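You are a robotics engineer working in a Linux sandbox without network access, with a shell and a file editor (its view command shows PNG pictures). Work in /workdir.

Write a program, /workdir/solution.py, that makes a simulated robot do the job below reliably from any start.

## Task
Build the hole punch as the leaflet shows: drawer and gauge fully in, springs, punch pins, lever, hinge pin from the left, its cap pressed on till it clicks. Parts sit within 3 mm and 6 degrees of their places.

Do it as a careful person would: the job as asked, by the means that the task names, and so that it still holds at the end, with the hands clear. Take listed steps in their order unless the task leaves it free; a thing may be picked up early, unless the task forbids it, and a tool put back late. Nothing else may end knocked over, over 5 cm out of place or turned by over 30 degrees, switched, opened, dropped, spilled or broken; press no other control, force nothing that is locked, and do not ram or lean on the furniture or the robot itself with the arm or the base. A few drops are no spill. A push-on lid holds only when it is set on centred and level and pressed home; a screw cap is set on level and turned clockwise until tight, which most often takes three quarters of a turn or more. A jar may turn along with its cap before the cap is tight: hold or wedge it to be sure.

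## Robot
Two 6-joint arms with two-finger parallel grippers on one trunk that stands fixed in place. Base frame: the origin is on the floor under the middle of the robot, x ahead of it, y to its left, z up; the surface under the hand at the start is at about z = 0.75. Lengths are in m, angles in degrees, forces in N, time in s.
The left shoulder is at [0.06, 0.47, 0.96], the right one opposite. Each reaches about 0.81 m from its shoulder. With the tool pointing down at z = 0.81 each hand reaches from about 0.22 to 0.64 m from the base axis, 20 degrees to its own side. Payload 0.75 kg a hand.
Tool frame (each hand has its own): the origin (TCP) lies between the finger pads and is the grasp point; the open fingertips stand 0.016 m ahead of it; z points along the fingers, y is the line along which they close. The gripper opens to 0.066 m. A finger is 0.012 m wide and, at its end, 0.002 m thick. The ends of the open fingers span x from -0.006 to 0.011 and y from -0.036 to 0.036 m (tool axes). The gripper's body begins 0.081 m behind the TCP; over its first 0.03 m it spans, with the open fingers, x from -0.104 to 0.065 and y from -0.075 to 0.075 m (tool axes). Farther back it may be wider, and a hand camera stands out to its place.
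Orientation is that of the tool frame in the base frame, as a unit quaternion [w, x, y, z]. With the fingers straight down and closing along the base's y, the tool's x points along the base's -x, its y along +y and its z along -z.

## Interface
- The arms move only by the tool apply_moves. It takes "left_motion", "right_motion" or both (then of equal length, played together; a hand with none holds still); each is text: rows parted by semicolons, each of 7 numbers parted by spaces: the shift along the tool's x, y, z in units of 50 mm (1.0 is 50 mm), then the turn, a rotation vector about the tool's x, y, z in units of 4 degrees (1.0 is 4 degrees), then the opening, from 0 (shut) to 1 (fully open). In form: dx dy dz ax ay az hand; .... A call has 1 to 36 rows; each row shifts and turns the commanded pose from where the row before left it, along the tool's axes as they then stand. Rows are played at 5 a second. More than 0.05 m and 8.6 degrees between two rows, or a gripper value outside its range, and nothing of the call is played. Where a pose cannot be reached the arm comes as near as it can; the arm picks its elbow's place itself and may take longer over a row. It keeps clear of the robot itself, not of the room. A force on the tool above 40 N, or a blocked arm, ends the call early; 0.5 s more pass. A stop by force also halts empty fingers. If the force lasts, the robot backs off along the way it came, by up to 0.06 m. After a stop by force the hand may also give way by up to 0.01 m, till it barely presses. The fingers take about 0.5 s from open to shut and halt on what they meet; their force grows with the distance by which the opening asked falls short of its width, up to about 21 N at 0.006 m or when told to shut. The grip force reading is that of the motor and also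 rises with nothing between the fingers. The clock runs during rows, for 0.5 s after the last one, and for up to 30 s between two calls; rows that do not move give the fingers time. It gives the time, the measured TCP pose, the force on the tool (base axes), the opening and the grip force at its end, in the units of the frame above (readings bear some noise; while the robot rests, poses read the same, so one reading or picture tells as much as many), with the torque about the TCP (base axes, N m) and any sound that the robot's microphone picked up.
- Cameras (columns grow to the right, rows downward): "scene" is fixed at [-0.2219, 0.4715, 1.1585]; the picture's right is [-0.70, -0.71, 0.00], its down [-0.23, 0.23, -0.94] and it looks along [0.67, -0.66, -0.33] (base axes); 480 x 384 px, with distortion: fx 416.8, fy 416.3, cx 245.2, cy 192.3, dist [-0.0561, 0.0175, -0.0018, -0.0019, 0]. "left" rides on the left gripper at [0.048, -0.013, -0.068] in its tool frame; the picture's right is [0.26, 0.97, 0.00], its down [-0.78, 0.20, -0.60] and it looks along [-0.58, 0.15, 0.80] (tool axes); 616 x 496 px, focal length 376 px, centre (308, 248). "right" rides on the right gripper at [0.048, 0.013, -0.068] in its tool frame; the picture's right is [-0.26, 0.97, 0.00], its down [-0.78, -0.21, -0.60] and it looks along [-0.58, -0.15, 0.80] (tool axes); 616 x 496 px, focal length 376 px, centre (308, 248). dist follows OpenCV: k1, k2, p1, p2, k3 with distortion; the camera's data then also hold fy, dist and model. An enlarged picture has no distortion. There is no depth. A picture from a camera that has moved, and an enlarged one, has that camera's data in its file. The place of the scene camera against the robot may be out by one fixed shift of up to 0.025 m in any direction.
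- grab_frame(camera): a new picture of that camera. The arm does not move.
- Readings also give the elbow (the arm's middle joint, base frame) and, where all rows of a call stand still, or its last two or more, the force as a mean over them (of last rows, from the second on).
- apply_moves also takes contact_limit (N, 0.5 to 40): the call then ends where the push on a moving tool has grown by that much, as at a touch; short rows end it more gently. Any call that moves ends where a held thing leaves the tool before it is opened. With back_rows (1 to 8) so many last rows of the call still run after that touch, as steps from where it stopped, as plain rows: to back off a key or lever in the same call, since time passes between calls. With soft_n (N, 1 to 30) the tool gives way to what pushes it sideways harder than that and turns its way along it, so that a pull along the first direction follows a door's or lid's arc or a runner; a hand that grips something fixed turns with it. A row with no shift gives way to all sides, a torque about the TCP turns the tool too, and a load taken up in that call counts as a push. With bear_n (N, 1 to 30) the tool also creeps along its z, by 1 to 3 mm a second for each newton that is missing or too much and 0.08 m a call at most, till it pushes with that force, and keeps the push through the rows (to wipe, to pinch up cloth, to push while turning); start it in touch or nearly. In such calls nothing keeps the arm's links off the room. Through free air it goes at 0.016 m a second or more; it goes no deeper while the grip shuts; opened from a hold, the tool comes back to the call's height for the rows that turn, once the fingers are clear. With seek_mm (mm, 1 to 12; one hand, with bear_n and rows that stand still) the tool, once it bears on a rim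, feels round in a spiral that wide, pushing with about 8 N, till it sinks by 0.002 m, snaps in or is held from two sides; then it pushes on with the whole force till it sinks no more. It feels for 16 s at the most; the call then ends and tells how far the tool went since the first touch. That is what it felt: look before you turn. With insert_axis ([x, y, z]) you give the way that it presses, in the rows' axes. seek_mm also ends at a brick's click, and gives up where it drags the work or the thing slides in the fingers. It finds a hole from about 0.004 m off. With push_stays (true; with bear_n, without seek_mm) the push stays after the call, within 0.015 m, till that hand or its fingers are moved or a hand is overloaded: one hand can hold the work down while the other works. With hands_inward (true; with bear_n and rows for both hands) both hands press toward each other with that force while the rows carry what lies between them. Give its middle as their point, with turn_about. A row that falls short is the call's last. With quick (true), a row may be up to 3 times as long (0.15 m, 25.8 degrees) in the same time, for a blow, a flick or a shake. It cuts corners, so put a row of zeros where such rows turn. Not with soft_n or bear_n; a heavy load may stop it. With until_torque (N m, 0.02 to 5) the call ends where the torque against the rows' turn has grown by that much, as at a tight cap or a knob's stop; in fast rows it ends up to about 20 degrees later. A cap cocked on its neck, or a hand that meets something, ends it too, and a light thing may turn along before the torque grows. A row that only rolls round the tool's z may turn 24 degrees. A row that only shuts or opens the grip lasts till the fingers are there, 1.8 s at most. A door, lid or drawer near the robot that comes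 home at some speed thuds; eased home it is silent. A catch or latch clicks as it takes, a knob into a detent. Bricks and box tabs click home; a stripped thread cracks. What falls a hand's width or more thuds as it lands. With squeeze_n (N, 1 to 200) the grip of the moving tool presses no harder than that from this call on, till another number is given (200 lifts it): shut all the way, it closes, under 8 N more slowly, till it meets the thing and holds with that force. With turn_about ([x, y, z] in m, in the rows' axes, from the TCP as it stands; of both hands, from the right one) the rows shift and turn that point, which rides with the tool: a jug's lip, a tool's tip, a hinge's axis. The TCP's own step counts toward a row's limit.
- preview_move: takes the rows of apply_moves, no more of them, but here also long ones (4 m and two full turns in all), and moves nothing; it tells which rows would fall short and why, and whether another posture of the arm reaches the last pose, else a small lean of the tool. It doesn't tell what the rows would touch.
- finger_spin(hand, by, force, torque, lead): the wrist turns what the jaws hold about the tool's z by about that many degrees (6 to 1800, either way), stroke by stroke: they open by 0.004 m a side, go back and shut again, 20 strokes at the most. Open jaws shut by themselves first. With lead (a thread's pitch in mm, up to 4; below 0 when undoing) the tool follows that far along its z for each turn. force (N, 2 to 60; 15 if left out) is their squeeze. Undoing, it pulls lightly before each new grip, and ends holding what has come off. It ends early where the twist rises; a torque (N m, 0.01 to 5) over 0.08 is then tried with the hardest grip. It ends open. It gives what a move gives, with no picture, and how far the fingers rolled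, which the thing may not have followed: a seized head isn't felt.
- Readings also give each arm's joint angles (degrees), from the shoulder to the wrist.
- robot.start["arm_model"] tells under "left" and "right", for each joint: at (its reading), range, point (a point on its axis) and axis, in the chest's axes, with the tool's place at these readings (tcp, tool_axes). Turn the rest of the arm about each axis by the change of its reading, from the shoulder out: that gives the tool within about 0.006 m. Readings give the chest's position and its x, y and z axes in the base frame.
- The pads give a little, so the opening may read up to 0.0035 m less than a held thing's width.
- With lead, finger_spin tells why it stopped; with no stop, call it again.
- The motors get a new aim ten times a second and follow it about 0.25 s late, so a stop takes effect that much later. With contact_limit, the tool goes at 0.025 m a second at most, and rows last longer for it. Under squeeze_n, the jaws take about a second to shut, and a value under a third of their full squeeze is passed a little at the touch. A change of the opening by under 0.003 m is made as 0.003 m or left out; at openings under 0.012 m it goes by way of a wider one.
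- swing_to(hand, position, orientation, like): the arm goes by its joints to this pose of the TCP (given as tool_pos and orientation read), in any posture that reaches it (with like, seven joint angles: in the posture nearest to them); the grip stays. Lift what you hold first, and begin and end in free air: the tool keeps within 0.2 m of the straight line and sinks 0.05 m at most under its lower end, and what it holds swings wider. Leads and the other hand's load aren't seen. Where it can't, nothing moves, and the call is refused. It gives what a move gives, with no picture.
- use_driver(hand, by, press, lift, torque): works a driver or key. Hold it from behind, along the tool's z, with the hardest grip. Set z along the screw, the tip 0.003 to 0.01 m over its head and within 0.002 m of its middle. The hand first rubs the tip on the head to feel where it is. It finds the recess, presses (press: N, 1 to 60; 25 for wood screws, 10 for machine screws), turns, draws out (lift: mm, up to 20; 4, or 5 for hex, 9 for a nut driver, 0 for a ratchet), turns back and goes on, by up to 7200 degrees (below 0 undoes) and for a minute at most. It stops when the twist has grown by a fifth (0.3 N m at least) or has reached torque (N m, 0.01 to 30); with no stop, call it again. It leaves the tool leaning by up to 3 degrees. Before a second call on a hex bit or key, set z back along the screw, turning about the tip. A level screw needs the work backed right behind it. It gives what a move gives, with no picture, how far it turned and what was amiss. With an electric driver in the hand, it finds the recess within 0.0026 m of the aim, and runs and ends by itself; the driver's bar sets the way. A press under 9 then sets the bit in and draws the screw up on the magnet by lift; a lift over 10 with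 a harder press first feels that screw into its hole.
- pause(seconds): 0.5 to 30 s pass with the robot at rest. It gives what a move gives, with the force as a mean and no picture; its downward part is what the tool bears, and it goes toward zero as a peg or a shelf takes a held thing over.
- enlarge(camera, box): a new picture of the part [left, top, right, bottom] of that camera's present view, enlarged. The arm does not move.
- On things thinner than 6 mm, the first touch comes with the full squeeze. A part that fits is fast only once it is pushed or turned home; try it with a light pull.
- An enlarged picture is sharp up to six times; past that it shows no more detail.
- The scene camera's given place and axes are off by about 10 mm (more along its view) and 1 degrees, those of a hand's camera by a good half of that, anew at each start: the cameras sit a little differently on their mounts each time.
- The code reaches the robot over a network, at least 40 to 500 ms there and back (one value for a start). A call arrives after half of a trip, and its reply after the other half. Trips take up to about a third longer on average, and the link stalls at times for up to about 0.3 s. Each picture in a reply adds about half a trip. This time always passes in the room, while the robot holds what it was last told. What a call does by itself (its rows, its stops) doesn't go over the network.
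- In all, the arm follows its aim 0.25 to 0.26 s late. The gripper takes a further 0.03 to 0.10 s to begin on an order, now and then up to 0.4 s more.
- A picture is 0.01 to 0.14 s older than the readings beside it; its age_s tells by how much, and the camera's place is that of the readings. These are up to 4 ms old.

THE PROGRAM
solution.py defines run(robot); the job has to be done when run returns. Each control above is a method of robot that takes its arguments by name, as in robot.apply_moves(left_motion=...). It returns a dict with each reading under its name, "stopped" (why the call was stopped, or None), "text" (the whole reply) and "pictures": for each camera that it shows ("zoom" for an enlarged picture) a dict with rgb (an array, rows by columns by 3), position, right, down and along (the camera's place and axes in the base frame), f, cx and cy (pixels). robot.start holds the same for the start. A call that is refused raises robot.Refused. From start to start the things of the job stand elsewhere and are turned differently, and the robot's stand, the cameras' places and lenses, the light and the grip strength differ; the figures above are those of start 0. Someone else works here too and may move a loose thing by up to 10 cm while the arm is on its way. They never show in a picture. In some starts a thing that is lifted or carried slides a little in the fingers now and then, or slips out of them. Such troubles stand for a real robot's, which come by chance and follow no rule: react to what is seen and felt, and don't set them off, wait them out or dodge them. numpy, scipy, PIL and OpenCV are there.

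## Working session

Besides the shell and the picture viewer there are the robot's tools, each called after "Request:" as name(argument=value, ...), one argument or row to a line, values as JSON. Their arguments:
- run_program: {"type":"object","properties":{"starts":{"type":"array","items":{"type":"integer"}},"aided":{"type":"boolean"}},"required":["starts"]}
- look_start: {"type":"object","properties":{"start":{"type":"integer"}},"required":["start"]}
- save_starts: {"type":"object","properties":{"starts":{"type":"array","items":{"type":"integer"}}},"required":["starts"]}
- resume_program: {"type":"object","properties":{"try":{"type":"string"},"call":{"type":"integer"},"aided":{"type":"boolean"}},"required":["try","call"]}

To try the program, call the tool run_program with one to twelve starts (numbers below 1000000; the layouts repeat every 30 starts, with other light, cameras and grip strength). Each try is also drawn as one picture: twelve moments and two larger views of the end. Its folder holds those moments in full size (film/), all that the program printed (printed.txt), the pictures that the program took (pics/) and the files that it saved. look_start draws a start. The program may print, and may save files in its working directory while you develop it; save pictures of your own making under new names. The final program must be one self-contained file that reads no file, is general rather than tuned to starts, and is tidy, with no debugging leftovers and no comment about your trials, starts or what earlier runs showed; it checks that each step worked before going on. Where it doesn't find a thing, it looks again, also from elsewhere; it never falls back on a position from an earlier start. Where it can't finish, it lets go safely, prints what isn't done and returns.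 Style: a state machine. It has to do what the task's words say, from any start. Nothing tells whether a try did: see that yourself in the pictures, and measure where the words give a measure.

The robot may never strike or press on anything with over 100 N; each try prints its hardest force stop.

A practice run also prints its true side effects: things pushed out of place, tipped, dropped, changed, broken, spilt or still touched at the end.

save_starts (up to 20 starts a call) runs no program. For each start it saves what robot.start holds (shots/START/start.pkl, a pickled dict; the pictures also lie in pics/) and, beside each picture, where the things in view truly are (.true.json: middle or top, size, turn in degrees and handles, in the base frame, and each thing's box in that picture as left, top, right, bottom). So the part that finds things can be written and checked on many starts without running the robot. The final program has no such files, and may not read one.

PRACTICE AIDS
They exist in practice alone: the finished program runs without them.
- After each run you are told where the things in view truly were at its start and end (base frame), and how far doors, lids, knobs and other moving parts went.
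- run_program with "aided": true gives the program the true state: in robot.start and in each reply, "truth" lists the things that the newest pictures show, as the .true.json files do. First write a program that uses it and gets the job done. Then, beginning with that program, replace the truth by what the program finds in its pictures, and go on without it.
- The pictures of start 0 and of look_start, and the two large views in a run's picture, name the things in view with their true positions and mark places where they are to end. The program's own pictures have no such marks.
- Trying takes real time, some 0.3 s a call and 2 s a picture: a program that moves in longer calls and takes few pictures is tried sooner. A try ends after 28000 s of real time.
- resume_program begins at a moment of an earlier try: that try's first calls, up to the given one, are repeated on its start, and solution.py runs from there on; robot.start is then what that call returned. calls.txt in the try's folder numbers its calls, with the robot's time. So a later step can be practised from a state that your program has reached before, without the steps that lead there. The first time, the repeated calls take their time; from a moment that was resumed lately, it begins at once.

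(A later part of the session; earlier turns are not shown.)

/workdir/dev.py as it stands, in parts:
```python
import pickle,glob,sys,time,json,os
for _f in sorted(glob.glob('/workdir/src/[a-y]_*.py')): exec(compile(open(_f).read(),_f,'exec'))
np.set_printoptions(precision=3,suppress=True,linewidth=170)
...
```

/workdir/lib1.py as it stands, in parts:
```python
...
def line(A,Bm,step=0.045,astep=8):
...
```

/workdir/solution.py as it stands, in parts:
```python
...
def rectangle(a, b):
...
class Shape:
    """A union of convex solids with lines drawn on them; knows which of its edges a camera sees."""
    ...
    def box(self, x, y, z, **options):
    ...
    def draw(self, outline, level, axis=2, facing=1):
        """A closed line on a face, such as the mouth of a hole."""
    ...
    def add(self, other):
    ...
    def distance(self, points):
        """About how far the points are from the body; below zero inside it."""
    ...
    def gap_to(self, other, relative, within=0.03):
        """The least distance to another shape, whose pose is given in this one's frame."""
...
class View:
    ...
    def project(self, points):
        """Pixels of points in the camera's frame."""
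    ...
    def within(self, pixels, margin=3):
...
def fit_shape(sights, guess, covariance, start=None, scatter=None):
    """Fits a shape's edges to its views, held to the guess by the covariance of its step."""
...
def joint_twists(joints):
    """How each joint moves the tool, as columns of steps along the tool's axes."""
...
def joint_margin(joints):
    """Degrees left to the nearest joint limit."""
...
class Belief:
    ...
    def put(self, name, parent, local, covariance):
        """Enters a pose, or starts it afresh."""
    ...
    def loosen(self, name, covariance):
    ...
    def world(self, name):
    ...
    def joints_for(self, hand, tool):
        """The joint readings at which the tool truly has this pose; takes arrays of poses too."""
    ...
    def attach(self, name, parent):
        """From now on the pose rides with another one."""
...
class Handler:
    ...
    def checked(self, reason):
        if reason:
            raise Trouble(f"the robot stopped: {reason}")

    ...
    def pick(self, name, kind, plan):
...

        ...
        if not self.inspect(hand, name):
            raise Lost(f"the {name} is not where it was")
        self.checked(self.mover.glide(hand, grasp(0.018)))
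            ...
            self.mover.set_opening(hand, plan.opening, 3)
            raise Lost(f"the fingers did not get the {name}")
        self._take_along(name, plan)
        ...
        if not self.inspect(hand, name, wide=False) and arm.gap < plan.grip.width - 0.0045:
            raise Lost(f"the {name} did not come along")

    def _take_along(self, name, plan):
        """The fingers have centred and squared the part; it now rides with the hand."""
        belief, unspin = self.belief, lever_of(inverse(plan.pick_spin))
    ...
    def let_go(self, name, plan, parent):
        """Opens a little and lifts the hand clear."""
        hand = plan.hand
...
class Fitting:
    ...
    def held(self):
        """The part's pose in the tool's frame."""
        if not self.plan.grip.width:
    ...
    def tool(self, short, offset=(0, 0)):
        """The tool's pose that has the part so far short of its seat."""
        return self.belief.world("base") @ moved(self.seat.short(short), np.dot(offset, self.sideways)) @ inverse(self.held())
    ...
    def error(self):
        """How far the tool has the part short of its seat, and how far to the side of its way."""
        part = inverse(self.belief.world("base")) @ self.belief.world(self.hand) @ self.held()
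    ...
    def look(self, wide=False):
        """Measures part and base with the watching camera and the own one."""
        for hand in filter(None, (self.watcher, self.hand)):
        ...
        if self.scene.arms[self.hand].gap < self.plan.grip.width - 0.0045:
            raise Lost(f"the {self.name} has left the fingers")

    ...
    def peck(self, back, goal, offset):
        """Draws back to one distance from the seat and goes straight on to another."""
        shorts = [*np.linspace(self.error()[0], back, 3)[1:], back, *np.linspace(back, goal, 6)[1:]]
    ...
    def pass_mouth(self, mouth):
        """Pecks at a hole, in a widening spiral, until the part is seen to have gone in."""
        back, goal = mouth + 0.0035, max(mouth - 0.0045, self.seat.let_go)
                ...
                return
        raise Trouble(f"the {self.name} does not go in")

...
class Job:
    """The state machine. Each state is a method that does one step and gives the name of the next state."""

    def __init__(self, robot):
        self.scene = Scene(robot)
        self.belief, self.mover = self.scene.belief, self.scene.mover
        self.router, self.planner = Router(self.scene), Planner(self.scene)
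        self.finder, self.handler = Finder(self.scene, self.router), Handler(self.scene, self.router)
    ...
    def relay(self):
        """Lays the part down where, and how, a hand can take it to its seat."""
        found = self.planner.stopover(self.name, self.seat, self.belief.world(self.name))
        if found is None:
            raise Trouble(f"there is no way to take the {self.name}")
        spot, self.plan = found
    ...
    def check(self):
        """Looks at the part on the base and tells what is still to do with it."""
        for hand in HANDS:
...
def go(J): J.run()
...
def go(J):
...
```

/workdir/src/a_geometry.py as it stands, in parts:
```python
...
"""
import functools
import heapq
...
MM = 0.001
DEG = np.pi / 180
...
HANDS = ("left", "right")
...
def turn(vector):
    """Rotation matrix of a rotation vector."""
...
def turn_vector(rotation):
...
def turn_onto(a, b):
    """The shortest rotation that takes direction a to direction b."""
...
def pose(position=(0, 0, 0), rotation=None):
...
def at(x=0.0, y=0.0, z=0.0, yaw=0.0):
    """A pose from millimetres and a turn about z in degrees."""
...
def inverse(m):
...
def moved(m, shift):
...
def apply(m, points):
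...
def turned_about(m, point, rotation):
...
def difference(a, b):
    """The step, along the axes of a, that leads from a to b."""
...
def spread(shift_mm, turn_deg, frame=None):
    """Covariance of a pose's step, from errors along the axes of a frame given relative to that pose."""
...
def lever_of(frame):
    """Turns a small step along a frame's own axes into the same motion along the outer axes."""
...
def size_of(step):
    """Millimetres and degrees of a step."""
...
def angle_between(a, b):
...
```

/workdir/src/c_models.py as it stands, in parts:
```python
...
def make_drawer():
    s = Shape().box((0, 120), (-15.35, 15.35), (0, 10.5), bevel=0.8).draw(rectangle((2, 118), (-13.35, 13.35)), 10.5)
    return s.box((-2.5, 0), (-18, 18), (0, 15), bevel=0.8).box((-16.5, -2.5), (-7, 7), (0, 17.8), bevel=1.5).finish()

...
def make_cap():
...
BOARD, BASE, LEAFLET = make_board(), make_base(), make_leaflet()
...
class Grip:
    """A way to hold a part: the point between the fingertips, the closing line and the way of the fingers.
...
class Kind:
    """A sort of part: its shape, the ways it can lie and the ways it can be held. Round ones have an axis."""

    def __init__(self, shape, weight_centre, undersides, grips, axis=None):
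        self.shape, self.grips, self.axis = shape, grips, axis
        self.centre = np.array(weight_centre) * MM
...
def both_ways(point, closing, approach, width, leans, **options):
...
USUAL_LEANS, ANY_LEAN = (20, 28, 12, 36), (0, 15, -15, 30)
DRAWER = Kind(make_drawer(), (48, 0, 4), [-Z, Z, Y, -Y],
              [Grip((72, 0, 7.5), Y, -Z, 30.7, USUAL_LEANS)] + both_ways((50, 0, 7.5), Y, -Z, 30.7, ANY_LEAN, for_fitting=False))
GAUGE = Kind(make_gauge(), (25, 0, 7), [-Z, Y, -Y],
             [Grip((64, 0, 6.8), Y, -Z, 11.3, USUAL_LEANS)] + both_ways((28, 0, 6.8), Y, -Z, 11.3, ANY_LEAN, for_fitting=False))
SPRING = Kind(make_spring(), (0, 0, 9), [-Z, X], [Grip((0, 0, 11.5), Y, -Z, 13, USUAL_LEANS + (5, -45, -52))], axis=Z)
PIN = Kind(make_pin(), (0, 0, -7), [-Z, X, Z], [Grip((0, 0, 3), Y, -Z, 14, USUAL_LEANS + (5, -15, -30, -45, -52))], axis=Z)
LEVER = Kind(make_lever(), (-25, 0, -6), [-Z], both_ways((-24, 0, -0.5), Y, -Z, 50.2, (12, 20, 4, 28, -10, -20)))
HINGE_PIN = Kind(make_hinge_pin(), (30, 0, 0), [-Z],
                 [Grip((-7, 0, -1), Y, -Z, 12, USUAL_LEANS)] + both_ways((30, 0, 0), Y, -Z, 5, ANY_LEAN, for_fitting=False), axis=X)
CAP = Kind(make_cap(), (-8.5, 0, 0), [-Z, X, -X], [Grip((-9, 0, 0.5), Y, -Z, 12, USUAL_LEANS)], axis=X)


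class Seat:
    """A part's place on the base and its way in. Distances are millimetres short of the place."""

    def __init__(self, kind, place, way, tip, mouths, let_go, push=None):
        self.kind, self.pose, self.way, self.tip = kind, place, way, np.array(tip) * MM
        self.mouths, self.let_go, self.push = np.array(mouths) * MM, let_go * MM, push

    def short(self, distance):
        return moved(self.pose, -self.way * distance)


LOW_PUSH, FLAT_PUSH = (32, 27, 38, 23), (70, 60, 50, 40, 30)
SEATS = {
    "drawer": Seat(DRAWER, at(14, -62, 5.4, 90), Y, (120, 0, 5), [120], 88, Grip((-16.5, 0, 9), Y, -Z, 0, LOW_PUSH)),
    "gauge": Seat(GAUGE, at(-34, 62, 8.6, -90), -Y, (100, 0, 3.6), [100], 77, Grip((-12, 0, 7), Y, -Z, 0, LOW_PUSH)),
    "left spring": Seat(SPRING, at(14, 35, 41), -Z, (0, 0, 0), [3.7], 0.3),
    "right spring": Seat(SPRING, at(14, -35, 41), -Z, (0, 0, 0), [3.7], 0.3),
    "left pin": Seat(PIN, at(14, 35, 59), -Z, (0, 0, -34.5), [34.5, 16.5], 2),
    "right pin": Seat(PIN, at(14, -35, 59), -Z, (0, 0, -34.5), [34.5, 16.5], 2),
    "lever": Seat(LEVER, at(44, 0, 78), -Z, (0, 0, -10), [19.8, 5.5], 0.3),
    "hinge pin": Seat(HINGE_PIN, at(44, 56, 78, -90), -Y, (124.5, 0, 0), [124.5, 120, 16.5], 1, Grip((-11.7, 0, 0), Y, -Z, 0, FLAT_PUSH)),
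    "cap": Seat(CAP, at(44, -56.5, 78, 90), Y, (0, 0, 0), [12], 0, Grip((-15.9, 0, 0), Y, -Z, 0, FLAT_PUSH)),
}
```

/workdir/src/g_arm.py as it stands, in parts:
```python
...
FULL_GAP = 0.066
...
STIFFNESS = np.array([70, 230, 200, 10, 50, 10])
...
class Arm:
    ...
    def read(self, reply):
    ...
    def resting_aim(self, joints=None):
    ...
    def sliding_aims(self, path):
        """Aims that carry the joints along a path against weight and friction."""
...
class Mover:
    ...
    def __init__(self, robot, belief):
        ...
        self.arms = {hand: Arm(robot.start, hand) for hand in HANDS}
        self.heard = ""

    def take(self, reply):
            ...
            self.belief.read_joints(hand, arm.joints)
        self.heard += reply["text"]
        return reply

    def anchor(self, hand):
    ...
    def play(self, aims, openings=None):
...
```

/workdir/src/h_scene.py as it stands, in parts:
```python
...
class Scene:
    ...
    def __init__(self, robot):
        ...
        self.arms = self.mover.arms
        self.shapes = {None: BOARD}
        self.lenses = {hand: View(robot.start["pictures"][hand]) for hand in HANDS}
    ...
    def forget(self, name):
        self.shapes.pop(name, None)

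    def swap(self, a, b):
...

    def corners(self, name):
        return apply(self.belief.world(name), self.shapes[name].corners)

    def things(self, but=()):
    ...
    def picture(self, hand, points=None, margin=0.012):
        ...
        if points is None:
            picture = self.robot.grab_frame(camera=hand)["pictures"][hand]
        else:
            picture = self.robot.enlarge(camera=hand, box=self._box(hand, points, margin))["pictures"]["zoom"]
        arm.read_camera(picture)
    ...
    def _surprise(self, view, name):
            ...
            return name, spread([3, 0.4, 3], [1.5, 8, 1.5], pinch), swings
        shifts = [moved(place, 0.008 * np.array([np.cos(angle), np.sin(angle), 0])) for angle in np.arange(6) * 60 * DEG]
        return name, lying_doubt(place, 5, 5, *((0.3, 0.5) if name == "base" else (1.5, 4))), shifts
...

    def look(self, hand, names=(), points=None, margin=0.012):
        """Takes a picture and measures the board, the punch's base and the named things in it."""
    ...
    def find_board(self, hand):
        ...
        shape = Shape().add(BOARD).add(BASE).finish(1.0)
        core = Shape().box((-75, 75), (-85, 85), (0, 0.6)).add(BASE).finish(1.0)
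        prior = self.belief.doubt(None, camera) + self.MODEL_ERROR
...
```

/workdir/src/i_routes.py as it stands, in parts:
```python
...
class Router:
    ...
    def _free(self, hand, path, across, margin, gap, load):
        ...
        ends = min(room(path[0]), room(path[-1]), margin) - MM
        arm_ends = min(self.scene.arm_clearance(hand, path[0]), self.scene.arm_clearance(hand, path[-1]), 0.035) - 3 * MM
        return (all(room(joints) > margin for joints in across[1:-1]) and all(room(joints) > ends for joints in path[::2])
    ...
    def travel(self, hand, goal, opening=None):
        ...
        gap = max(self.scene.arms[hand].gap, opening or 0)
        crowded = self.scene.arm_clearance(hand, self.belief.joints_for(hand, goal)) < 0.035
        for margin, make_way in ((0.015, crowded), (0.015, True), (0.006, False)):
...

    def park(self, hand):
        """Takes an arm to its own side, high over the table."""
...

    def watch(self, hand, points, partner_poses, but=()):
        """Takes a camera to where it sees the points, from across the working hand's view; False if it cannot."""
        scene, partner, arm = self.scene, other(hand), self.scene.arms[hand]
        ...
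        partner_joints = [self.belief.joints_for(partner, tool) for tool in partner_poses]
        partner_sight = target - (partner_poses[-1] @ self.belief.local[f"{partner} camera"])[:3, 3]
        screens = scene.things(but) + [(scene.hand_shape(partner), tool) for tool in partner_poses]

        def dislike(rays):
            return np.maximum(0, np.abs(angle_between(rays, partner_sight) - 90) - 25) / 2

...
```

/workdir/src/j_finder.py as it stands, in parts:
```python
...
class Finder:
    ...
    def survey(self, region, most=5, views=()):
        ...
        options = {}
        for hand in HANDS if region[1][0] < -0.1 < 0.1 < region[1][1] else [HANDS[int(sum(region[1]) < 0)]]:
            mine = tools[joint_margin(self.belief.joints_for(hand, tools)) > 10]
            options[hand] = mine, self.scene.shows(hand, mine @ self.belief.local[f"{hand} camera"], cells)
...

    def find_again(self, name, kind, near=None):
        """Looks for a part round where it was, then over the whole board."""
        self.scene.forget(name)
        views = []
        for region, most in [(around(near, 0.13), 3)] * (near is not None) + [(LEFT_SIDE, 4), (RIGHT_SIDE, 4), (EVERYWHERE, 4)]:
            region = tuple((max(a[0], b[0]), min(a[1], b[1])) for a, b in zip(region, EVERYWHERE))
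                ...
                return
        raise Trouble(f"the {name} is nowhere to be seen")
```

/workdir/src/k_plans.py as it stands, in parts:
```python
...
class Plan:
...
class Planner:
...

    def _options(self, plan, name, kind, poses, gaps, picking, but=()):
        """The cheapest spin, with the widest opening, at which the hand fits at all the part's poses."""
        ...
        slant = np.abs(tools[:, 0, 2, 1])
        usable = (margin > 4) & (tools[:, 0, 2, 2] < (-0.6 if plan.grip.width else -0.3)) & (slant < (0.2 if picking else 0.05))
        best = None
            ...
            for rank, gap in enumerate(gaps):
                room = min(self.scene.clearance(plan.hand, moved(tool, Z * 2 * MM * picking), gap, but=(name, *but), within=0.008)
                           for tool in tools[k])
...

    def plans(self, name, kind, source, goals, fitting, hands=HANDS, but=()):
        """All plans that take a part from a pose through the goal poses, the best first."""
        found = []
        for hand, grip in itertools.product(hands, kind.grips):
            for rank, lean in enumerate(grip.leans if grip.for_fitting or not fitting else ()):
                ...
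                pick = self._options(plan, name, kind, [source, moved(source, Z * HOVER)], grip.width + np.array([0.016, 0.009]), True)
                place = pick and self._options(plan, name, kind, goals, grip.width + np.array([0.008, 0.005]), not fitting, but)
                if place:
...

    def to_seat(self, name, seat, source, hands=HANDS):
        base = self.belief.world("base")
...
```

```bash
cd /workdir; cp -r src src_old; cat > src/l_handling.py <<'E'
# ---------------------------------------------------------------- taking parts and putting them down

def checked(reason):
    if reason:
        raise Trouble(f"the robot stopped: {reason}")


class Handler:
    """Looks at single parts, takes them and lets them go."""

    def __init__(self, scene, router):
        self.scene, self.belief, self.mover, self.router = scene, scene.belief, scene.mover, router
        self.plans = {}

    def inspect(self, hand, name, wide=True):
        """Looks at a part, whole and enlarged. Gives whether it was seen."""
        if wide:
            self.scene.look(hand, [name])
        self.view = self.scene.look(hand, [name], self.scene.showing(name))
        return self.view.fits[name].taken and self.view.fits[name].support > 0.5

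    def examine(self, name):
        """Measures a part on the base, from better viewpoints if need be. Gives whether it was seen."""
        belief, way = self.belief, self.belief.world("base")[:3, :3] @ SEATS[name].way
        points = self.scene.showing(name)
        hands = sorted(self.scene.free_hands(), key=lambda hand: np.linalg.norm(belief.world(hand)[:3, 3] - points.mean(0)))
        belief.loosen(name, spread(1.5, 3, pose(apply(inverse(belief.world(name)), points.mean(0)))))
        seen = any([self.inspect(hand, name) for hand in hands if self.scene.faces(hand, points)])
        for hand in hands:
            along = way @ belief.world(name)[:3, :3]
            if seen and along @ belief.doubt(name, "base")[:3, :3] @ along < (0.45 * MM) ** 2:
                break
            if other(hand) in hands:
                self.router.park(other(hand))
            if self.router.watch(hand, points, way, [belief.world(other(hand))], [name]):
                seen = self.inspect(hand, name) or seen
        return seen

    def _confirm(self, hand, name, wide):
        if not self.inspect(hand, name, wide):
            self.scene.forget(name)
            raise Trouble(f"the {name} is not where it was")

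    def pick(self, name, plan):
        hand, belief, arm, kind = plan.hand, self.belief, self.scene.arms[plan.hand], SEATS[name].kind

        def grasp(height=0.0):
            return moved(belief.world(name) @ plan.pick_spin @ plan.hold, Z * height)

        wide_open = min(FULL_GAP, plan.opening + 0.03)
        roomy = self.scene.clearance(hand, grasp(0.018), wide_open) > 0.004
        self.router.travel(hand, grasp(HOVER), wide_open if roomy else plan.opening)
        belief.loosen(name, lying_doubt(belief.world(name), 1, 1.5))
        self._confirm(hand, name, True)
        if kind.reversed is not None and self.scene.prefers(self.view, name, belief.world(name) @ kind.reversed):
            raise Trouble(f"the {name} lies the other way round")
        checked(self.mover.glide(hand, grasp(0.018)))
        self._confirm(hand, name, False)
        checked(self.mover.glide(hand, grasp(0.014), opening=plan.opening))
        checked(self.mover.glide(hand, grasp(), 0.15))
        checked(self.mover.settle(hand, grasp(), 1.5))
        checked(self.mover.set_opening(hand, plan.grip.width - 0.003, 6))
        checked(self.mover.set_opening(hand, 0))
        if not -0.0045 < arm.gap - plan.grip.width < 0.003:
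            self.mover.set_opening(hand, plan.opening, 3)
            belief.loosen(name, lying_doubt(belief.world(name), 3, 5, 1, 3))
            raise Trouble(f"the fingers did not get the {name}")
        self._take_along(name, plan)
        checked(self.mover.glide(hand, moved(belief.world(hand), Z * 0.028), 0.15))
        self.inspect(hand, name, wide=False)
        if self.has_dropped(hand):
            raise Trouble(f"the {name} did not come along")

    def _take_along(self, name, plan):
        """The fingers have centred and squared the part; it now rides with the hand."""
        belief, unspin = self.belief, lever_of(inverse(plan.pick_spin))
        local = inverse(belief.world(plan.hand)) @ belief.world(name) @ plan.pick_spin
        point = apply(local, plan.grip.point)
        local = moved(turned_about(local, point, turn_onto(local[:3, :3] @ plan.grip.closing, Y)), -Y * point[1])
        doubt = unspin @ belief.doubt(name, plan.hand) @ unspin.T
        belief.put(name, plan.hand, local, doubt + spread([0.5, 0.3, 0.4], [1, 1.5, 1], inverse(local) @ pose(Grip.PINCH)))
        self.plans[name] = plan

    def has_dropped(self, hand):
        name = self.scene.held_by(hand)
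        return name is not None and self.scene.arms[hand].gap < max(self.plans[name].grip.width - 0.0045, 0.002)

    def let_go(self, name, parent):
        """Opens a little and lifts the hand clear."""
        plan = self.plans[name]
        self.belief.attach(name, parent)
        self.belief.loosen(name, spread(0.7, 1.5))
        self.mover.set_opening(plan.hand, plan.release, 5)
        self.mover.glide(plan.hand, moved(self.belief.world(plan.hand), Z * 0.03), 0.15)

    def put_down(self, name, spot):
        plan = self.plans[name]

        def tool(height):
            return moved(spot, Z * height) @ plan.place_spin @ inverse(self.belief.local[name])

        self.router.travel(plan.hand, tool(0.025))
        self.inspect(plan.hand, name)
        checked(self.mover.glide(plan.hand, tool(0.001), 0.15, free=False))
        self.let_go(name, None)
        self.belief.put(name, None, spot, lying_doubt(spot, 3, 4, 0.5, 1))


# ---------------------------------------------------------------- fitting, pushing and pressing

class Guide:
    """Moves a hand along the way into a part's seat; point is what has to be in line, in the part's frame."""

    def __init__(self, handler, name, plan, point):
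        self.handler, self.scene, self.belief, self.mover = handler, handler.scene, handler.belief, handler.mover
        self.name, self.seat, self.plan, self.hand, self.point = name, SEATS[name], plan, plan.hand, point
        self.arm = self.scene.arms[plan.hand]
        self.sideways = np.array([X, np.cross(self.seat.way, X)])

    def held(self):
        """The part's pose in the tool's frame."""
        return inverse(self.plan.place_spin @ self.plan.hold)

    def tool(self, short, offset=(0, 0)):
        """The tool's pose that has the part so far short of its seat."""
        return self.belief.world("base") @ moved(self.seat.short(short), np.dot(offset, self.sideways)) @ inverse(self.held())

    def error(self):
        """How far the tool has the part short of its seat, and how far to the side of its way."""
        part = inverse(self.belief.world("base")) @ self.belief.world(self.hand) @ self.held()
        away = apply(part, self.point) - apply(self.seat.pose, self.point)
        return -away @ self.seat.way, self.sideways @ away

    def may_have_nudged(self, shift_mm):
        self.belief.loosen("base", lying_doubt(self.belief.world("base"), shift_mm, 0.75 * shift_mm, 0.01, 0.01))

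    def slide_to(self, short, pace=0.1, free=False):
        checked(self.mover.glide(self.hand, self.tool(short), pace, free=free))
        self.may_have_nudged(0.7)

    def back_out(self, short):
        """Draws straight back to that distance, if the hand is on the way in."""
        along, aside = self.error()
        if along < short and np.linalg.norm(aside) < 0.02:
            self.mover.glide(self.hand, self.tool(short, aside), 0.2, free=False)


class Fitting(Guide):
    """Leads a held part into its seat while the other hand's camera watches."""

    def __init__(self, handler, name):
        super().__init__(handler, name, handler.plans[name], SEATS[name].tip)
        self.start, self.watcher = self.seat.mouths[0] + STAND_OFF, None

    def held(self):
        return self.belief.local[self.name] @ inverse(self.plan.place_spin)

    def focus(self, place):
        """Some points on the leading end of the part, were the part at that place."""
        points = self.scene.shapes[self.name].feelers
        points = points[np.abs((points - self.point) @ self.seat.pose[:3, :3].T @ self.seat.way) < 0.02]
        points = points[np.abs(points - self.point)[:, 0] < 0.03]
        return apply(place, points[::len(points) // 30 + 1])

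    def look(self, wide=False):
        """Measures part and base with the watching camera and the own one."""
        if self.handler.has_dropped(self.hand):
            raise Trouble(f"the {self.name} has left the fingers")
        views = []
        for hand in filter(None, (self.watcher, self.hand)):
            if wide:
                views.append(self.scene.look(hand, [self.name]))
            views.append(self.scene.look(hand, [self.name], self.focus(self.belief.world(self.name)), 0.024))
        for name in ("base", self.name):
            fits = [view.fits[name] for view in views if view.fits[name].count > 60]
            if fits and max(fit.support for fit in fits) < 0.5:
                raise Trouble(f"the {name} is not as it should be")

    def approach(self):
        """Posts the watching camera and brings the part before its seat."""
        watcher, base = other(self.hand), self.belief.world("base")
        points = np.vstack([self.focus(base @ self.seat.short(short)) for short in (self.start, self.seat.mouths[0] + 0.002)])
        poses = [self.tool(self.start), self.tool(self.seat.let_go)]
        sight = points.mean(0) - (poses[0] @ self.belief.local[f"{self.hand} camera"])[:3, 3]
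        if self.handler.router.watch(watcher, points, sight, poses, [self.name]):
            self.watcher = watcher
            fit = self.scene.look(watcher).fits["base"]
            if fit.count > 60 and not fit.taken:
                raise Trouble("the base is not where it was")
        self.handler.router.travel(self.hand, self.tool(self.start))
        self.belief.loosen(self.name, spread([0.5, 0.1, 0.5], [0.2, 1.5, 0.2], inverse(self.belief.local[self.name]) @ pose(Grip.PINCH)))
        self.look(wide=True)

    def line_up(self, short):
        for _ in range(3):
            self.slide_to(short, free=short > self.seat.mouths[0])
            self.look()
            along, aside = self.error()
            if np.linalg.norm(aside) < 1.8 * MM and abs(along - short) < 2.5 * MM:
                break

    def peck(self, back, goal, offset):
        """Draws back to one distance from the seat and goes straight on to another."""
        shorts = [*np.linspace(self.error()[0], back, 3)[1:], back, *np.linspace(back, goal, 6)[1:]]
        path = self.belief.joints_for(self.hand, np.array([self.tool(short, offset) for short in shorts]))
        checked(self.mover.play({self.hand: self.arm.sliding_aims(path)[0]}))
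        self.may_have_nudged(0.3)

    def pass_mouth(self, mouth):
        """Pecks at a hole, in a widening spiral, until the part is seen to have gone in."""
        back, goal = mouth + 0.0035, max(mouth - 0.0045, self.seat.let_go)
        for series in range(6):
            if series or self.error()[0] > back + 0.004:
                self.line_up(back + 0.0015)
            stray = np.zeros(2)
            for count in range(4 * series, 4 * series + 4):
                spot = 0.09 * MM * count * np.array([np.cos(2.4 * count), np.sin(2.4 * count)])
                self.peck(back, goal, spot - stray)
                short, aside = self.error()
                if short < (mouth + goal) / 2:
                    break
                stray += 0.4 * np.clip(aside - spot, -4 * MM, 4 * MM)
            self.look()
            if self.error()[0] < (mouth + goal) / 2:
                return
        raise Trouble(f"the {self.name} does not go in")

    def lead_in(self):
        """Takes the part through each opening on its way, and on to where it can be let go."""
        for mouth in self.seat.mouths:
            self.pass_mouth(mouth)
        for beyond in (0, 0.001, 0.002):
            if self.error()[0] > self.seat.let_go + 0.0012:
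                self.slide_to(self.seat.let_go - beyond)
                self.look()
        if self.error()[0] > self.seat.let_go + 0.004:
            raise Trouble(f"the {self.name} sticks")

    def withdraw(self):
        if self.scene.held_by(self.hand) == self.name and not self.handler.has_dropped(self.hand):
            self.back_out(self.start)


class Pushing(Guide):
    """Pushes a part along its way with the shut fingertips."""

    def __init__(self, handler, name, plan):
        super().__init__(handler, name, plan, plan.grip.point)
        self.force = 0.0

    def come_behind(self):
        start = self.seat.misfit(self.belief.local[self.name], self.point)[0] + STAND_OFF
        self.handler.router.travel(self.hand, self.tool(start), 0.0)
        self.look()
        checked(self.mover.settle(self.hand, self.tool(start - 0.006), 1.5, Grip.NAIL))

    def look(self):
        fit = self.scene.look(self.hand).fits["base"]
        if fit.count > 60 and not fit.taken:
            raise Trouble("the base is not where it was")

    def note_part(self):
        """The part has gone along with the fingertips."""
        spin = pose(rotation=self.seat.spin_of(self.belief.local[self.name]))
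        place = self.seat.short(max(self.error()[0], 0)) @ spin
        self.belief.put(self.name, "base", place, spread(0.3 + 1.2 * np.abs(self.seat.way), 0.5, pose(rotation=place[:3, :3].T)))

    def push_home(self, beyond):
        """Pushes in stages, as long as the base stays put, and leans on at the end as if to go beyond."""
        self.come_behind()
        base = self.belief.world("base")
        for short in (*np.arange(self.error()[0] - 0.035, 0.008, -0.03), -beyond):
            self.slide_to(short, 0.15)
            self.note_part()
            self.look()
            if size_of(difference(base, self.belief.world("base")))[0] > 6:
                break
        self.note_part()

    def aims_toward(self, force):
        """Aims that keep the fingertips in line and raise their push to so many newtons."""
        tool = self.tool(self.error()[0])
        joints = self.belief.joints_for(self.hand, tool)
        way = tool[:3, :3].T @ self.belief.world("base")[:3, :3] @ self.seat.way
        lead = (lever_of(pose(-Grip.NAIL)) @ joint_twists(joints))[:3].T @ way / STIFFNESS
        goal = self.arm.resting_aim(joints) + lead * force
        rows = 3 + int(abs(force - self.force) / 3)
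        self.force = force
        return np.vstack([np.linspace(self.arm.aim, goal, rows + 1)[1:], goal, goal])

    def feel_give(self):
        """Under load the hand is not where the motors have it; its camera tells where it is."""
        self.belief.loosen(self.hand, spread(1.2, 0.4))
        self.may_have_nudged(0.5)
        self.look()

    def withdraw(self):
        self.back_out(self.error()[0] + STAND_OFF)


def squeeze(mover, sides):
    """Lets two hands push toward each other, harder step by step, until it clicks. Gives whether it did."""
    def push(force):
        checked(mover.play({side.hand: side.aims_toward(force) for side in sides}))

    try:
        for force in np.arange(2, 31, 2):
            push(force)
            if mover.clicked:
                break
            for side in sides:
                side.feel_give()
            if mover.clicked or any(np.linalg.norm(side.error()[1]) > 0.004 or np.linalg.norm(side.arm.force) > 33 for side in sides):
                break
    finally:
        push(0)
    return mover.clicked


E
cat > src/m_job.py <<'E'
# ---------------------------------------------------------------- the job

TWINS = {"left spring": "right spring", "left pin": "right pin"}
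SURVEYS = {"right": (RIGHT_SIDE, ("hinge pin", "cap", "drawer", "right pin", "left pin")),
           "left": (LEFT_SIDE, ("lever", "gauge", "right spring", "left spring"))}
MOST_SETBACKS = 8


class Job:
    """The state machine. Each state is a method that does one step and gives the name of the next state.

    survey -> choose -> locate | relay | set_down -> choose
                     -> pick -> insert -> check -> push | press -> check -> choose ... -> finish
    Any trouble leads to recover, and too much of it to give_up.
    """

    def __init__(self, robot):
        self.scene = Scene(robot)
        self.belief, self.mover = self.scene.belief, self.scene.mover
        self.router, self.planner = Router(self.scene), Planner(self.scene)
        self.finder, self.handler = Finder(self.scene, self.router), Handler(self.scene, self.router)
        self.state, self.name, self.plan = "survey", None, None
        self.done, self.guides = set(), []
        self.setbacks, self.pushes = collections.Counter(), collections.Counter()
        self.surveyed = self.reviewed = False

    def run(self):
        while self.state != "end":
            self.step()
        missing = [name for name in SEATS if name not in self.done]
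        print("Not done: " + ", ".join(missing) if missing else "The hole punch is built.")

    def step(self):
        try:
            self.state = getattr(self, self.state)()
        except (Trouble, self.scene.robot.Refused, np.linalg.LinAlgError) as trouble:
            print(f"Trouble in {self.state}: {trouble}")
            self.state = {"give_up": "finish", "finish": "end"}.get(self.state, "recover")

    def load(self):
        return self.scene.held_by("left") or self.scene.held_by("right")

    def survey(self):
        """Finds how the cameras sit, and where the board and the parts are."""
        for hand in HANDS:
            self.mover.anchor(hand)
        for hand in HANDS:
            self.router.park(hand)
        for hand, (region, names) in SURVEYS.items():
            self.finder.calibrate(hand)
            views = self.finder.survey(region)
            for name in names:
                if name not in self.scene.shapes:
                    self.finder.find(name, SEATS[name].kind, views, region)
            self.router.park(hand)
        self.surveyed = True
        return "choose"

    def choose(self):
        """Takes up the first step of the leaflet that is not done, and decides how to go about it."""
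        if len(self.done) == len(SEATS) and not self.reviewed:
            self.done, self.reviewed = self.done - {"drawer", "gauge"}, True
        self.name = name = next((name for name in SEATS if name not in self.done), None)
        if name is None:
            return "finish"
        if name in self.scene.shapes and self.belief.parent[name] == "base":
            return "check"
        if self.load():
            return "insert" if self.load() == name else "set_down"
        if name not in self.scene.shapes:
            return "locate"
        twin = TWINS.get(name, "")
        if twin in self.scene.shapes and self.belief.parent[twin] is None and self.belief.world(twin)[1, 3] > self.belief.world(name)[1, 3]:
            self.scene.swap(name, twin)
        self.plan = next(iter(self.planner.to_seat(name, self.belief.world(name))), None)
        return "pick" if self.plan else "relay"

    def locate(self):
        self.finder.find_again(self.name, SEATS[self.name].kind)
        return "choose"

    def relay(self):
        """Lays the part down where, and how, a hand can take it to its seat."""
        found = self.planner.stopover(self.name)
        if found is None:
            self.scene.forget(self.name)
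            raise Trouble(f"there is no way to take the {self.name}")
        spot, self.plan = found
        self.handler.pick(self.name, self.plan)
        self.handler.put_down(self.name, spot)
        return "choose"

    def set_down(self):
        name = self.load()
        self.handler.put_down(name, self.planner.resting_spot(name, self.handler.plans[name]))
        return "choose"

    def pick(self):
        self.handler.pick(self.name, self.plan)
        return "insert"

    def insert(self):
        fitting = Fitting(self.handler, self.name)
        self.guides = [fitting]
        fitting.approach()
        if self.name == "cap":
            self.hang_cap(fitting)
        else:
            fitting.lead_in()
        self.handler.let_go(self.name, "base")
        return "check"

    def hang_cap(self, fitting):
        """Slips the cap on the hinge pin, which the other hand keeps from sliding out."""
        self.mover.clicked, fitting.watcher = False, None
        backing = self.pushing("hinge pin", [other(fitting.hand)])
        backing.push_home(0.003)
        fitting.lead_in()
        backing.look()
        if backing.error()[0] > 0.003:
            backing.note_part()
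            raise Trouble("the cap has pushed the hinge pin out")

    def pushing(self, name, hands=HANDS):
        plan = self.planner.to_push(name, hands)
        if plan is None:
            raise Trouble(f"there is no way to push the {name}")
        self.guides.append(Pushing(self.handler, name, plan))
        return self.guides[-1]

    def check(self):
        """Looks at the part on the base and tells what is still to do with it."""
        name, seat = self.name, SEATS[self.name]
        self.guides = []
        if not self.handler.examine(name):
            self.belief.put(name, "base", seat.pose, spread(1, 2))
            if not self.handler.examine(name):
                self.scene.forget(name)
                raise Trouble(f"the {name} is not on the base")
        short, aside, tilt = seat.misfit(self.belief.local[name], seat.tip)
        if abs(short) < seat.slack and aside < 0.0022 and tilt < 5.5 and (name != "cap" or self.mover.clicked):
            self.done.add(name)
            return "choose"
        if seat.push and short < seat.mouths[-1] - 0.002 and aside < 0.004 and tilt < 20:
            return "set_down" if self.load() else "press" if name == "cap" else "push"
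        self.belief.attach(name, None)
        raise Trouble(f"the {name} sits wrongly")

    def push(self):
        self.pushes[self.name] += 1
        if self.pushes[self.name] > 4:
            raise Trouble(f"the {self.name} does not go home")
        pushing = self.pushing(self.name)
        pushing.push_home(0.001 + 0.004 * self.pushes[self.name])
        pushing.withdraw()
        return "check"

    def press(self):
        """Presses the cap on against the hinge pin's head."""
        sides = [self.pushing("hinge pin", ["left"]), self.pushing("cap", ["right"])]
        for side in sides:
            side.push_home(0.001)
        had_clicked, self.mover.clicked = self.mover.clicked, False
        clicked = squeeze(self.mover, sides)
        self.mover.clicked = clicked or had_clicked
        for side in reversed(sides):
            side.note_part()
            side.withdraw()
        if not clicked:
            raise Trouble("the cap has not clicked")
        return "check"

    def clear_away(self):
        """Backs the hands out of the work, notes what they have dropped and parks the empty ones."""
        guides, self.guides = self.guides, []
        for guide in guides:
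            guide.withdraw()
        for hand in HANDS:
            name = self.scene.held_by(hand)
            if self.handler.has_dropped(hand):
                self.belief.attach(name, "base")
                short, aside, _ = SEATS[name].misfit(self.belief.local[name], SEATS[name].tip)
                if short > SEATS[name].mouths[0] + 0.02 or aside > 0.005:
                    self.scene.forget(name)
            self.router.lift(hand)
        for hand in self.scene.free_hands():
            self.router.park(hand)

    def recover(self):
        """Takes stock after trouble. Every other time the part is laid down and taken afresh."""
        self.setbacks[self.name] += 1
        if self.setbacks[self.name] > MOST_SETBACKS:
            return "give_up"
        if not self.surveyed:
            return "survey"
        if self.guides:
            self.done -= set(SEATS[self.name].rests_on)
        self.clear_away()
        self.finder.confirm_base()
        return "set_down" if self.load() and self.setbacks[self.name] % 2 == 0 else "choose"

    def give_up(self):
        self.clear_away()
        if self.load():
            self.set_down()
        return "finish"

    def finish(self):
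        for hand in HANDS:
            if self.scene.held_by(hand):
                self.handler.let_go(self.scene.held_by(hand), None)
            self.router.lift(hand)
            self.router.park(hand)
        return "end"


def run(robot):
    Job(robot).run()
E
python3 - <<'E'
def sub(f,*pairs):
    s=open('/workdir/src/'+f).read()
    for a,b in zip(pairs[::2],pairs[1::2]):
        assert s.count(a)==1,(f,a,s.count(a));s=s.replace(a,b)
    open('/workdir/src/'+f,'w').write(s)
sub('a_geometry.py','import functools','import collections\nimport functools')
s=open('/workdir/src/c_models.py').read();a=s.index('class Seat:')
s=s[:a]+'''class Seat:
    """A part's place on the base and its way in. Distances are millimetres short of the place.

    The tip leads, and meets an opening at each of the mouths. Within the slack the part counts as home.
    """

    def __init__(self, kind, place, way, tip, mouths, let_go, slack, push=None, rests_on=()):
        self.kind, self.pose, self.way, self.tip = kind, place, way, np.array(tip) * MM
        self.mouths, self.let_go, self.slack = np.array(mouths) * MM, let_go * MM, slack * MM
        self.push, self.rests_on = push, rests_on

    def short(self, distance):
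        return moved(self.pose, -self.way * distance)

    def spin_of(self, place):
        """How a round part at that place is spun about its axis, against the seat."""
        if self.kind.axis is None:
            return np.eye(3)
        rotation = self.pose[:3, :3].T @ place[:3, :3]
        return turn_onto(rotation @ self.kind.axis, self.kind.axis) @ rotation

    def misfit(self, place, point):
        """How far a point of the part is short of its place and off its way, and the part's tilt in degrees."""
        away = apply(place, point) - apply(self.pose, point)
        tilt = turn_vector((self.pose[:3, :3] @ self.spin_of(place)).T @ place[:3, :3])
        return -away @ self.way, np.linalg.norm(np.cross(away, self.way)), np.linalg.norm(tilt) / DEG


def push_at(x, z, leans):
    return Grip((x, 0, z), Y, -Z, 0, leans)


LOW_PUSH, FLAT_PUSH = (32, 27, 38, 23), (80, 72, 60, 45, 30)
SEATS = {
    "drawer": Seat(DRAWER, at(14, -62, 5.4, 90), Y, (118, 0, 5), [118], 86, 1.2, push_at(-18.5, 9, LOW_PUSH)),
    "gauge": Seat(GAUGE, at(-34, 62, 8.6, -90), -Y, (100, 0, 3.6), [100], 77, 1.2, push_at(-12, 7, LOW_PUSH)),
    "left spring": Seat(SPRING, at(14, 35, 41), -Z, (0, 0, 0), [3.7], 0.3, 2),
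    "right spring": Seat(SPRING, at(14, -35, 41), -Z, (0, 0, 0), [3.7], 0.3, 2),
    "left pin": Seat(PIN, at(14, 35, 59), -Z, (0, 0, -34.5), [34.5, 16.5], 2, 2.2, rests_on=["left spring"]),
    "right pin": Seat(PIN, at(14, -35, 59), -Z, (0, 0, -34.5), [34.5, 16.5], 2, 2.2, rests_on=["right spring"]),
    "lever": Seat(LEVER, at(44, 0, 78), -Z, (0, 0, -10), [19.8, 5.5], 0.3, 1.5),
    "hinge pin": Seat(HINGE_PIN, at(44, 56, 78, -90), -Y, (124.5, 0, 0), [124.5, 120, 16.5], 1, 3,
                      push_at(-11.7, 0, FLAT_PUSH), rests_on=["lever"]),
    "cap": Seat(CAP, at(44, -56.5, 78, 90), Y, (0, 0, 0), [12], 2.2, 1.8, push_at(-15.9, 0, FLAT_PUSH), rests_on=["hinge pin"]),
}


'''
open('/workdir/src/c_models.py','w').write(s)
sub('c_models.py','def __init__(self, shape, weight_centre, undersides, grips, axis=None):\n        self.shape, self.grips, self.axis = shape, grips, axis',
 'def __init__(self, shape, weight_centre, undersides, grips, axis=None, reversed=None):\n        self.shape, self.grips, self.axis, self.reversed = shape, grips, axis, reversed',
 'Round ones have an axis."""','\n\n    Round ones have an axis; reversed turns one end for end that looks much the same then.\n    """',
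 'CAP = Kind(make_cap(), (-8.5, 0, 0), [-Z, X, -X], [Grip((-9, 0, 0.5), Y, -Z, 12, USUAL_LEANS)], axis=X)',
 '''CAP = Kind(make_cap(), (-8.5, 0, 0), [-Z, X, -X],
           [Grip((-10, 0, 0.5), Y, -Z, 12, USUAL_LEANS + (50, 60)), Grip((-5, 0, 0.5), -Y, -Z, 12, (50,), for_fitting=False)],
           axis=X, reversed=at(-15.9, 0, 0, 180))
PUNCH = Kind(BASE, (0, 0, 15), [-Z], [])''',
 '[Grip((64, 0, 6.8), Y, -Z, 11.3, USUAL_LEANS)] + both_ways((28, 0, 6.8), Y, -Z, 11.3, ANY_LEAN, for_fitting=False))',
 '[Grip((64, 0, 6.8), Y, -Z, 11.3, USUAL_LEANS)] + both_ways((28, 0, 6.8), Y, -Z, 11.3, ANY_LEAN, for_fitting=False)\n             + both_ways((-6, 0, 17), X, -Z, 12, (-40, 50), for_fitting=False, cost=20))',
 'box((0, 120), (-15.35, 15.35), (0, 10.5), bevel=0.8).draw(rectangle((2, 118)','box((0, 118), (-15.35, 15.35), (0, 10.5), bevel=0.8).draw(rectangle((2, 116)',
 'box((-16.5, -2.5)','box((-18.5, -2.5)')
sub('g_arm.py','self.heard = ""','self.clicked = False','''        self.heard += reply["text"]
        return reply
''','''        return self.listen(reply)

    def listen(self, reply):
        sounds = " ".join(line for line in reply["text"].splitlines() if line.startswith("heard"))
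        self.clicked = self.clicked or "snap" in sounds or "click" in sounds
        return reply
''')
sub('h_scene.py','self.shapes = {None: BOARD}','self.shapes, self.last_seen = {None: BOARD}, {}',
 '''        self.shapes.pop(name, None)
''','''        if self.shapes.pop(name, None):
            self.last_seen[name] = self.belief.world(name)[:3, 3]
''',
 '''    def corners(self, name):
        return apply(self.belief.world(name), self.shapes[name].corners)
''','''    def free_hands(self):
        return [hand for hand in HANDS if not self.held_by(hand)]

    def showing(self, name):
        """Some points on a part where it is not inside another thing."""
        points = apply(self.belief.world(name), self.shapes[name].feelers)
        outside = np.all([shape.distance(apply(inverse(place), points)) > 0.5 * MM for shape, place in self.things([None, name])], 0)
        if self.belief.parent[name] == "base":
            local = apply(inverse(self.belief.world("base")), points)
            outside &= np.abs(local[:, 1]) > 0.057 if SEATS[name].push else True
        points = points[outside] if outside.any() else points
        return points[::len(points) // 60 + 1]

    def faces(self, hand, points):
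        """Whether a hand's camera has the points in its picture, and near enough."""
        local = apply(inverse(self.belief.world(f"{hand} camera")), points.mean(0))
        return 0.03 < local[2] < 0.4 and self.lenses[hand].within(self.lenses[hand].project(local))
''',
 'self.robot.grab_frame(camera=hand)["pictures"]','self.mover.listen(self.robot.grab_frame(camera=hand))["pictures"]',
 'self.robot.enlarge(camera=hand, box=self._box(hand, points, margin))["pictures"]','self.mover.listen(self.robot.enlarge(camera=hand, box=self._box(hand, points, margin)))["pictures"]',
 '''        shifts = [moved(place, 0.008''','''        if self.belief.parent[name] == "base":
            middle = pose(apply(inverse(place), self.showing(name).mean(0)))
            return name, spread(3.5, 6, middle), [moved(place, 0.006 * way) for way in (X, -X, Y, -Y, Z)]
        shifts = [moved(place, 0.008''',
 '''    def look(self, hand''','''    def prefers(self, view, name, place):
        """Takes another pose for a part if the view speaks clearly for it."""
        self.screen(view, [name])
        old, new = (fit_shape([(view, self.shapes[name])], it, lying_doubt(it, 1.5, 2)) for it in (self.belief.world(name), place))
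        if new.support < old.support + 0.04:
            return False
        self.belief.put(name, None, new.pose, lying_doubt(new.pose, 1, 2))
        return True

    def look(self, hand''','Shape().box((-75, 75), (-85, 85), (0, 0.6))','Shape().box((-75, 75), (-85, 85), (0, 1))')
sub('i_routes.py','arm_ends = min(self.scene.arm_clearance(hand, path[0]), self.scene.arm_clearance(hand, path[-1]), 0.035) - 3 * MM',
 'arm_ends = min(self.scene.arm_clearance(hand, path[0]), max(self.scene.arm_clearance(hand, path[-1]), 0.015), 0.035) - 3 * MM',
 'self.belief.joints_for(hand, goal)) < 0.035','self.belief.joints_for(hand, goal)) < 0.015',
 '''    def park(self''','''    def lift(self, hand):
        """Raises a hand that is down among the things."""
        tool = self.belief.world(hand)
        if self.scene.clearance(hand, tool, load=self.load(hand)) < 0.025 or tool[2, 3] < 0.06:
            self.mover.glide(hand, self._above(hand, tool, 0.035), free=False)

    def park(self''',
 'def watch(self, hand, points, partner_poses, but=()):','def watch(self, hand, points, across, partner_poses, but=()):',
 "from across the working hand's view; False","looking across a direction; False",
 '''        partner_sight = target - (partner_poses[-1] @ self.belief.local[f"{partner} camera"])[:3, 3]\n''','',
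 'angle_between(rays, partner_sight)','angle_between(rays, across)')
sub('j_finder.py','''        for hand in HANDS if region[1][0] < -0.1 < 0.1 < region[1][1] else [HANDS[int(sum(region[1]) < 0)]]:
''','''        near = [hand for hand, there in zip(HANDS, (region[1][1] > 0.04, region[1][0] < -0.04)) if there]
        for hand in [hand for hand in self.scene.free_hands() if hand in near] or self.scene.free_hands():
''','''    def find_again(self, name, kind, near=None):
        """Looks for a part round where it was, then over the whole board."""
        self.scene.forget(name)
        views = []
''','''    def find_again(self, name, kind):
        """Looks for a thing round where it was, then over the whole board."""
        near, views = self.scene.last_seen.get(name), []
''','''        raise Trouble(f"the {name} is nowhere to be seen")
''','''        raise Trouble(f"the {name} is nowhere to be seen")

    def confirm_base(self):
        """Looks whether the base still stands where it is thought to, and searches for it if not."""
        scene, place = self.scene, self.belief.world("base")
        self.belief.loosen("base", lying_doubt(place, 2, 1.5, 0.01, 0.01))
        for hand in scene.free_hands():
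            if self.router.view_from_above(hand, place[:3, 3], distances=(0.3, 0.34, 0.38)):
                fits = scene.look(hand).fits
                self.router.park(hand)
                if fits["base"].support > 0.55:
                    return
        region = around(place[:3, 3], 0.13)
        views = self.survey(region, 3)
        scene.forget("base")
        if not self.find("base", PUNCH, views, region):
            scene.shapes["base"] = BASE
            raise Trouble("the base is nowhere to be seen")
        self.belief.loosen("base", lying_doubt(self.belief.world("base"), 1, 1, 0.01, 0.01))
''')
s=open('/workdir/src/k_plans.py').read();a=s.index('    def to_seat')
s=s[:a]+'''    def to_seat(self, name, source):
        seat, base = SEATS[name], self.belief.world("base")
        goals = [base @ seat.short(distance) for distance in (seat.let_go, seat.mouths[0] + STAND_OFF)]
        return self.plans(name, seat.kind, source, goals, True)

    def to_push(self, name, hands):
        """The best plan for shut fingertips that follow a part into its seat."""
        seat, found = SEATS[name], []
        start = seat.misfit(self.belief.local[name], seat.push.point)[0] + STAND_OFF
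        way = [self.belief.world("base") @ seat.short(distance) for distance in np.linspace(0, start, 5)]
        for hand, (rank, lean) in itertools.product(hands, enumerate(seat.push.leans)):
            plan = Plan(hand, seat.push, lean, 4 * rank)
            place = self._options(plan, name, seat.kind, way, [0.0], False)
            if place:
                plan.cost, plan.place_spin = plan.cost + place[0], place[1]
                found.append(plan)
        return min(found, key=lambda plan: plan.cost, default=None)

    def free_spots(self, name):
        """Poses in which a part can lie on the board, well away from other things."""
        kind, things = SEATS[name].kind, self.scene.things([None, name])
        for yaw, x, y in itertools.product(range(0, 360, 30), (-0.1, -0.07, -0.03, 0.02), np.arange(-0.24, 0.25, 0.03)):
            spot = pose([x, y, 0], turn(Z * yaw * DEG)) @ kind.rests[0]
            corners = apply(spot, kind.shape.corners)
            on_board = corners[:, 0].min() > -0.115 and np.abs(corners[:, 1]).max() < 0.34
            on_mat = ((np.abs(corners[:, 0]) < 0.08) & (np.abs(corners[:, 1]) < 0.09)).any()
            if on_board and not on_mat and BOARD.gap_to(kind.shape, moved(spot, Z * 0.004), 0.004) > 0.002:
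                room = min(shape.gap_to(kind.shape, inverse(place) @ spot) for shape, place in things)
                if room > 0.015:
                    yield spot, room

    def stopover(self, name):
        """A free spot on the board from which the part can be taken to its seat, and the plan to get it there."""
        kind, source, choices = SEATS[name].kind, self.belief.world(name), []
        for spot, room in self.free_spots(name):
            ease = max(joint_margin(self.belief.joints_for(hand, spot @ kind.grips[0].tool(20))) for hand in HANDS)
            if ease > 6:
                choices.append((np.linalg.norm(spot[:2, 3] - self.belief.world("stand")[:2, 3]) - room - min(ease, 25) / 500, spot))
        found = []
        for count, (_, spot) in enumerate(sorted(choices, key=lambda choice: choice[0])):
            if found and count > 60:
                break
            first = self.plans(name, kind, source, [spot, moved(spot, Z * HOVER)], False)
            second = first and self.to_seat(name, spot)
            if second:
                found.append((first[0].cost + second[0].cost, spot, first[0]))
        return min(found, key=lambda entry: entry[0])[1:] if found else None

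    def resting_spot(self, name, plan):
        """A near spot where a held part can be laid down, and taken up again for its seat."""
        here, kind = self.belief.world(name), SEATS[name].kind
        spots = sorted((spot for spot, _ in self.free_spots(name)), key=lambda spot: size_of(difference(here, spot)) @ np.ones(2))
        for choosy, spot in itertools.product((True, False), spots):
            place = self._options(plan, name, kind, [spot, moved(spot, Z * HOVER)], plan.grip.width + np.array([0.008, 0.005]), True)
            if place and (not choosy or self.to_seat(name, spot)):
                _, plan.place_spin, plan.release = place
                return spot
        raise Trouble(f"there is no room to lay the {name} down")


'''
s=s.replace("(-0.6 if plan.grip.width else -0.3)","(-0.48 if plan.grip.width else -0.1)")
open('/workdir/src/k_plans.py','w').write(s)
sub('k_plans.py','def _options(self, plan, name, kind, poses, gaps, picking, but=()):','def _options(self, plan, name, kind, poses, gaps, picking):',
 'but=(name, *but), within','but=[name], within','def plans(self, name, kind, source, goals, fitting, hands=HANDS, but=()):','def plans(self, name, kind, source, goals, fitting):',
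 'itertools.product(hands, kind.grips)','itertools.product(HANDS, kind.grips)','not fitting, but)','not fitting)')
E
./mk.sh; wc -l solution.py
```

```text
2255 solution.py
```

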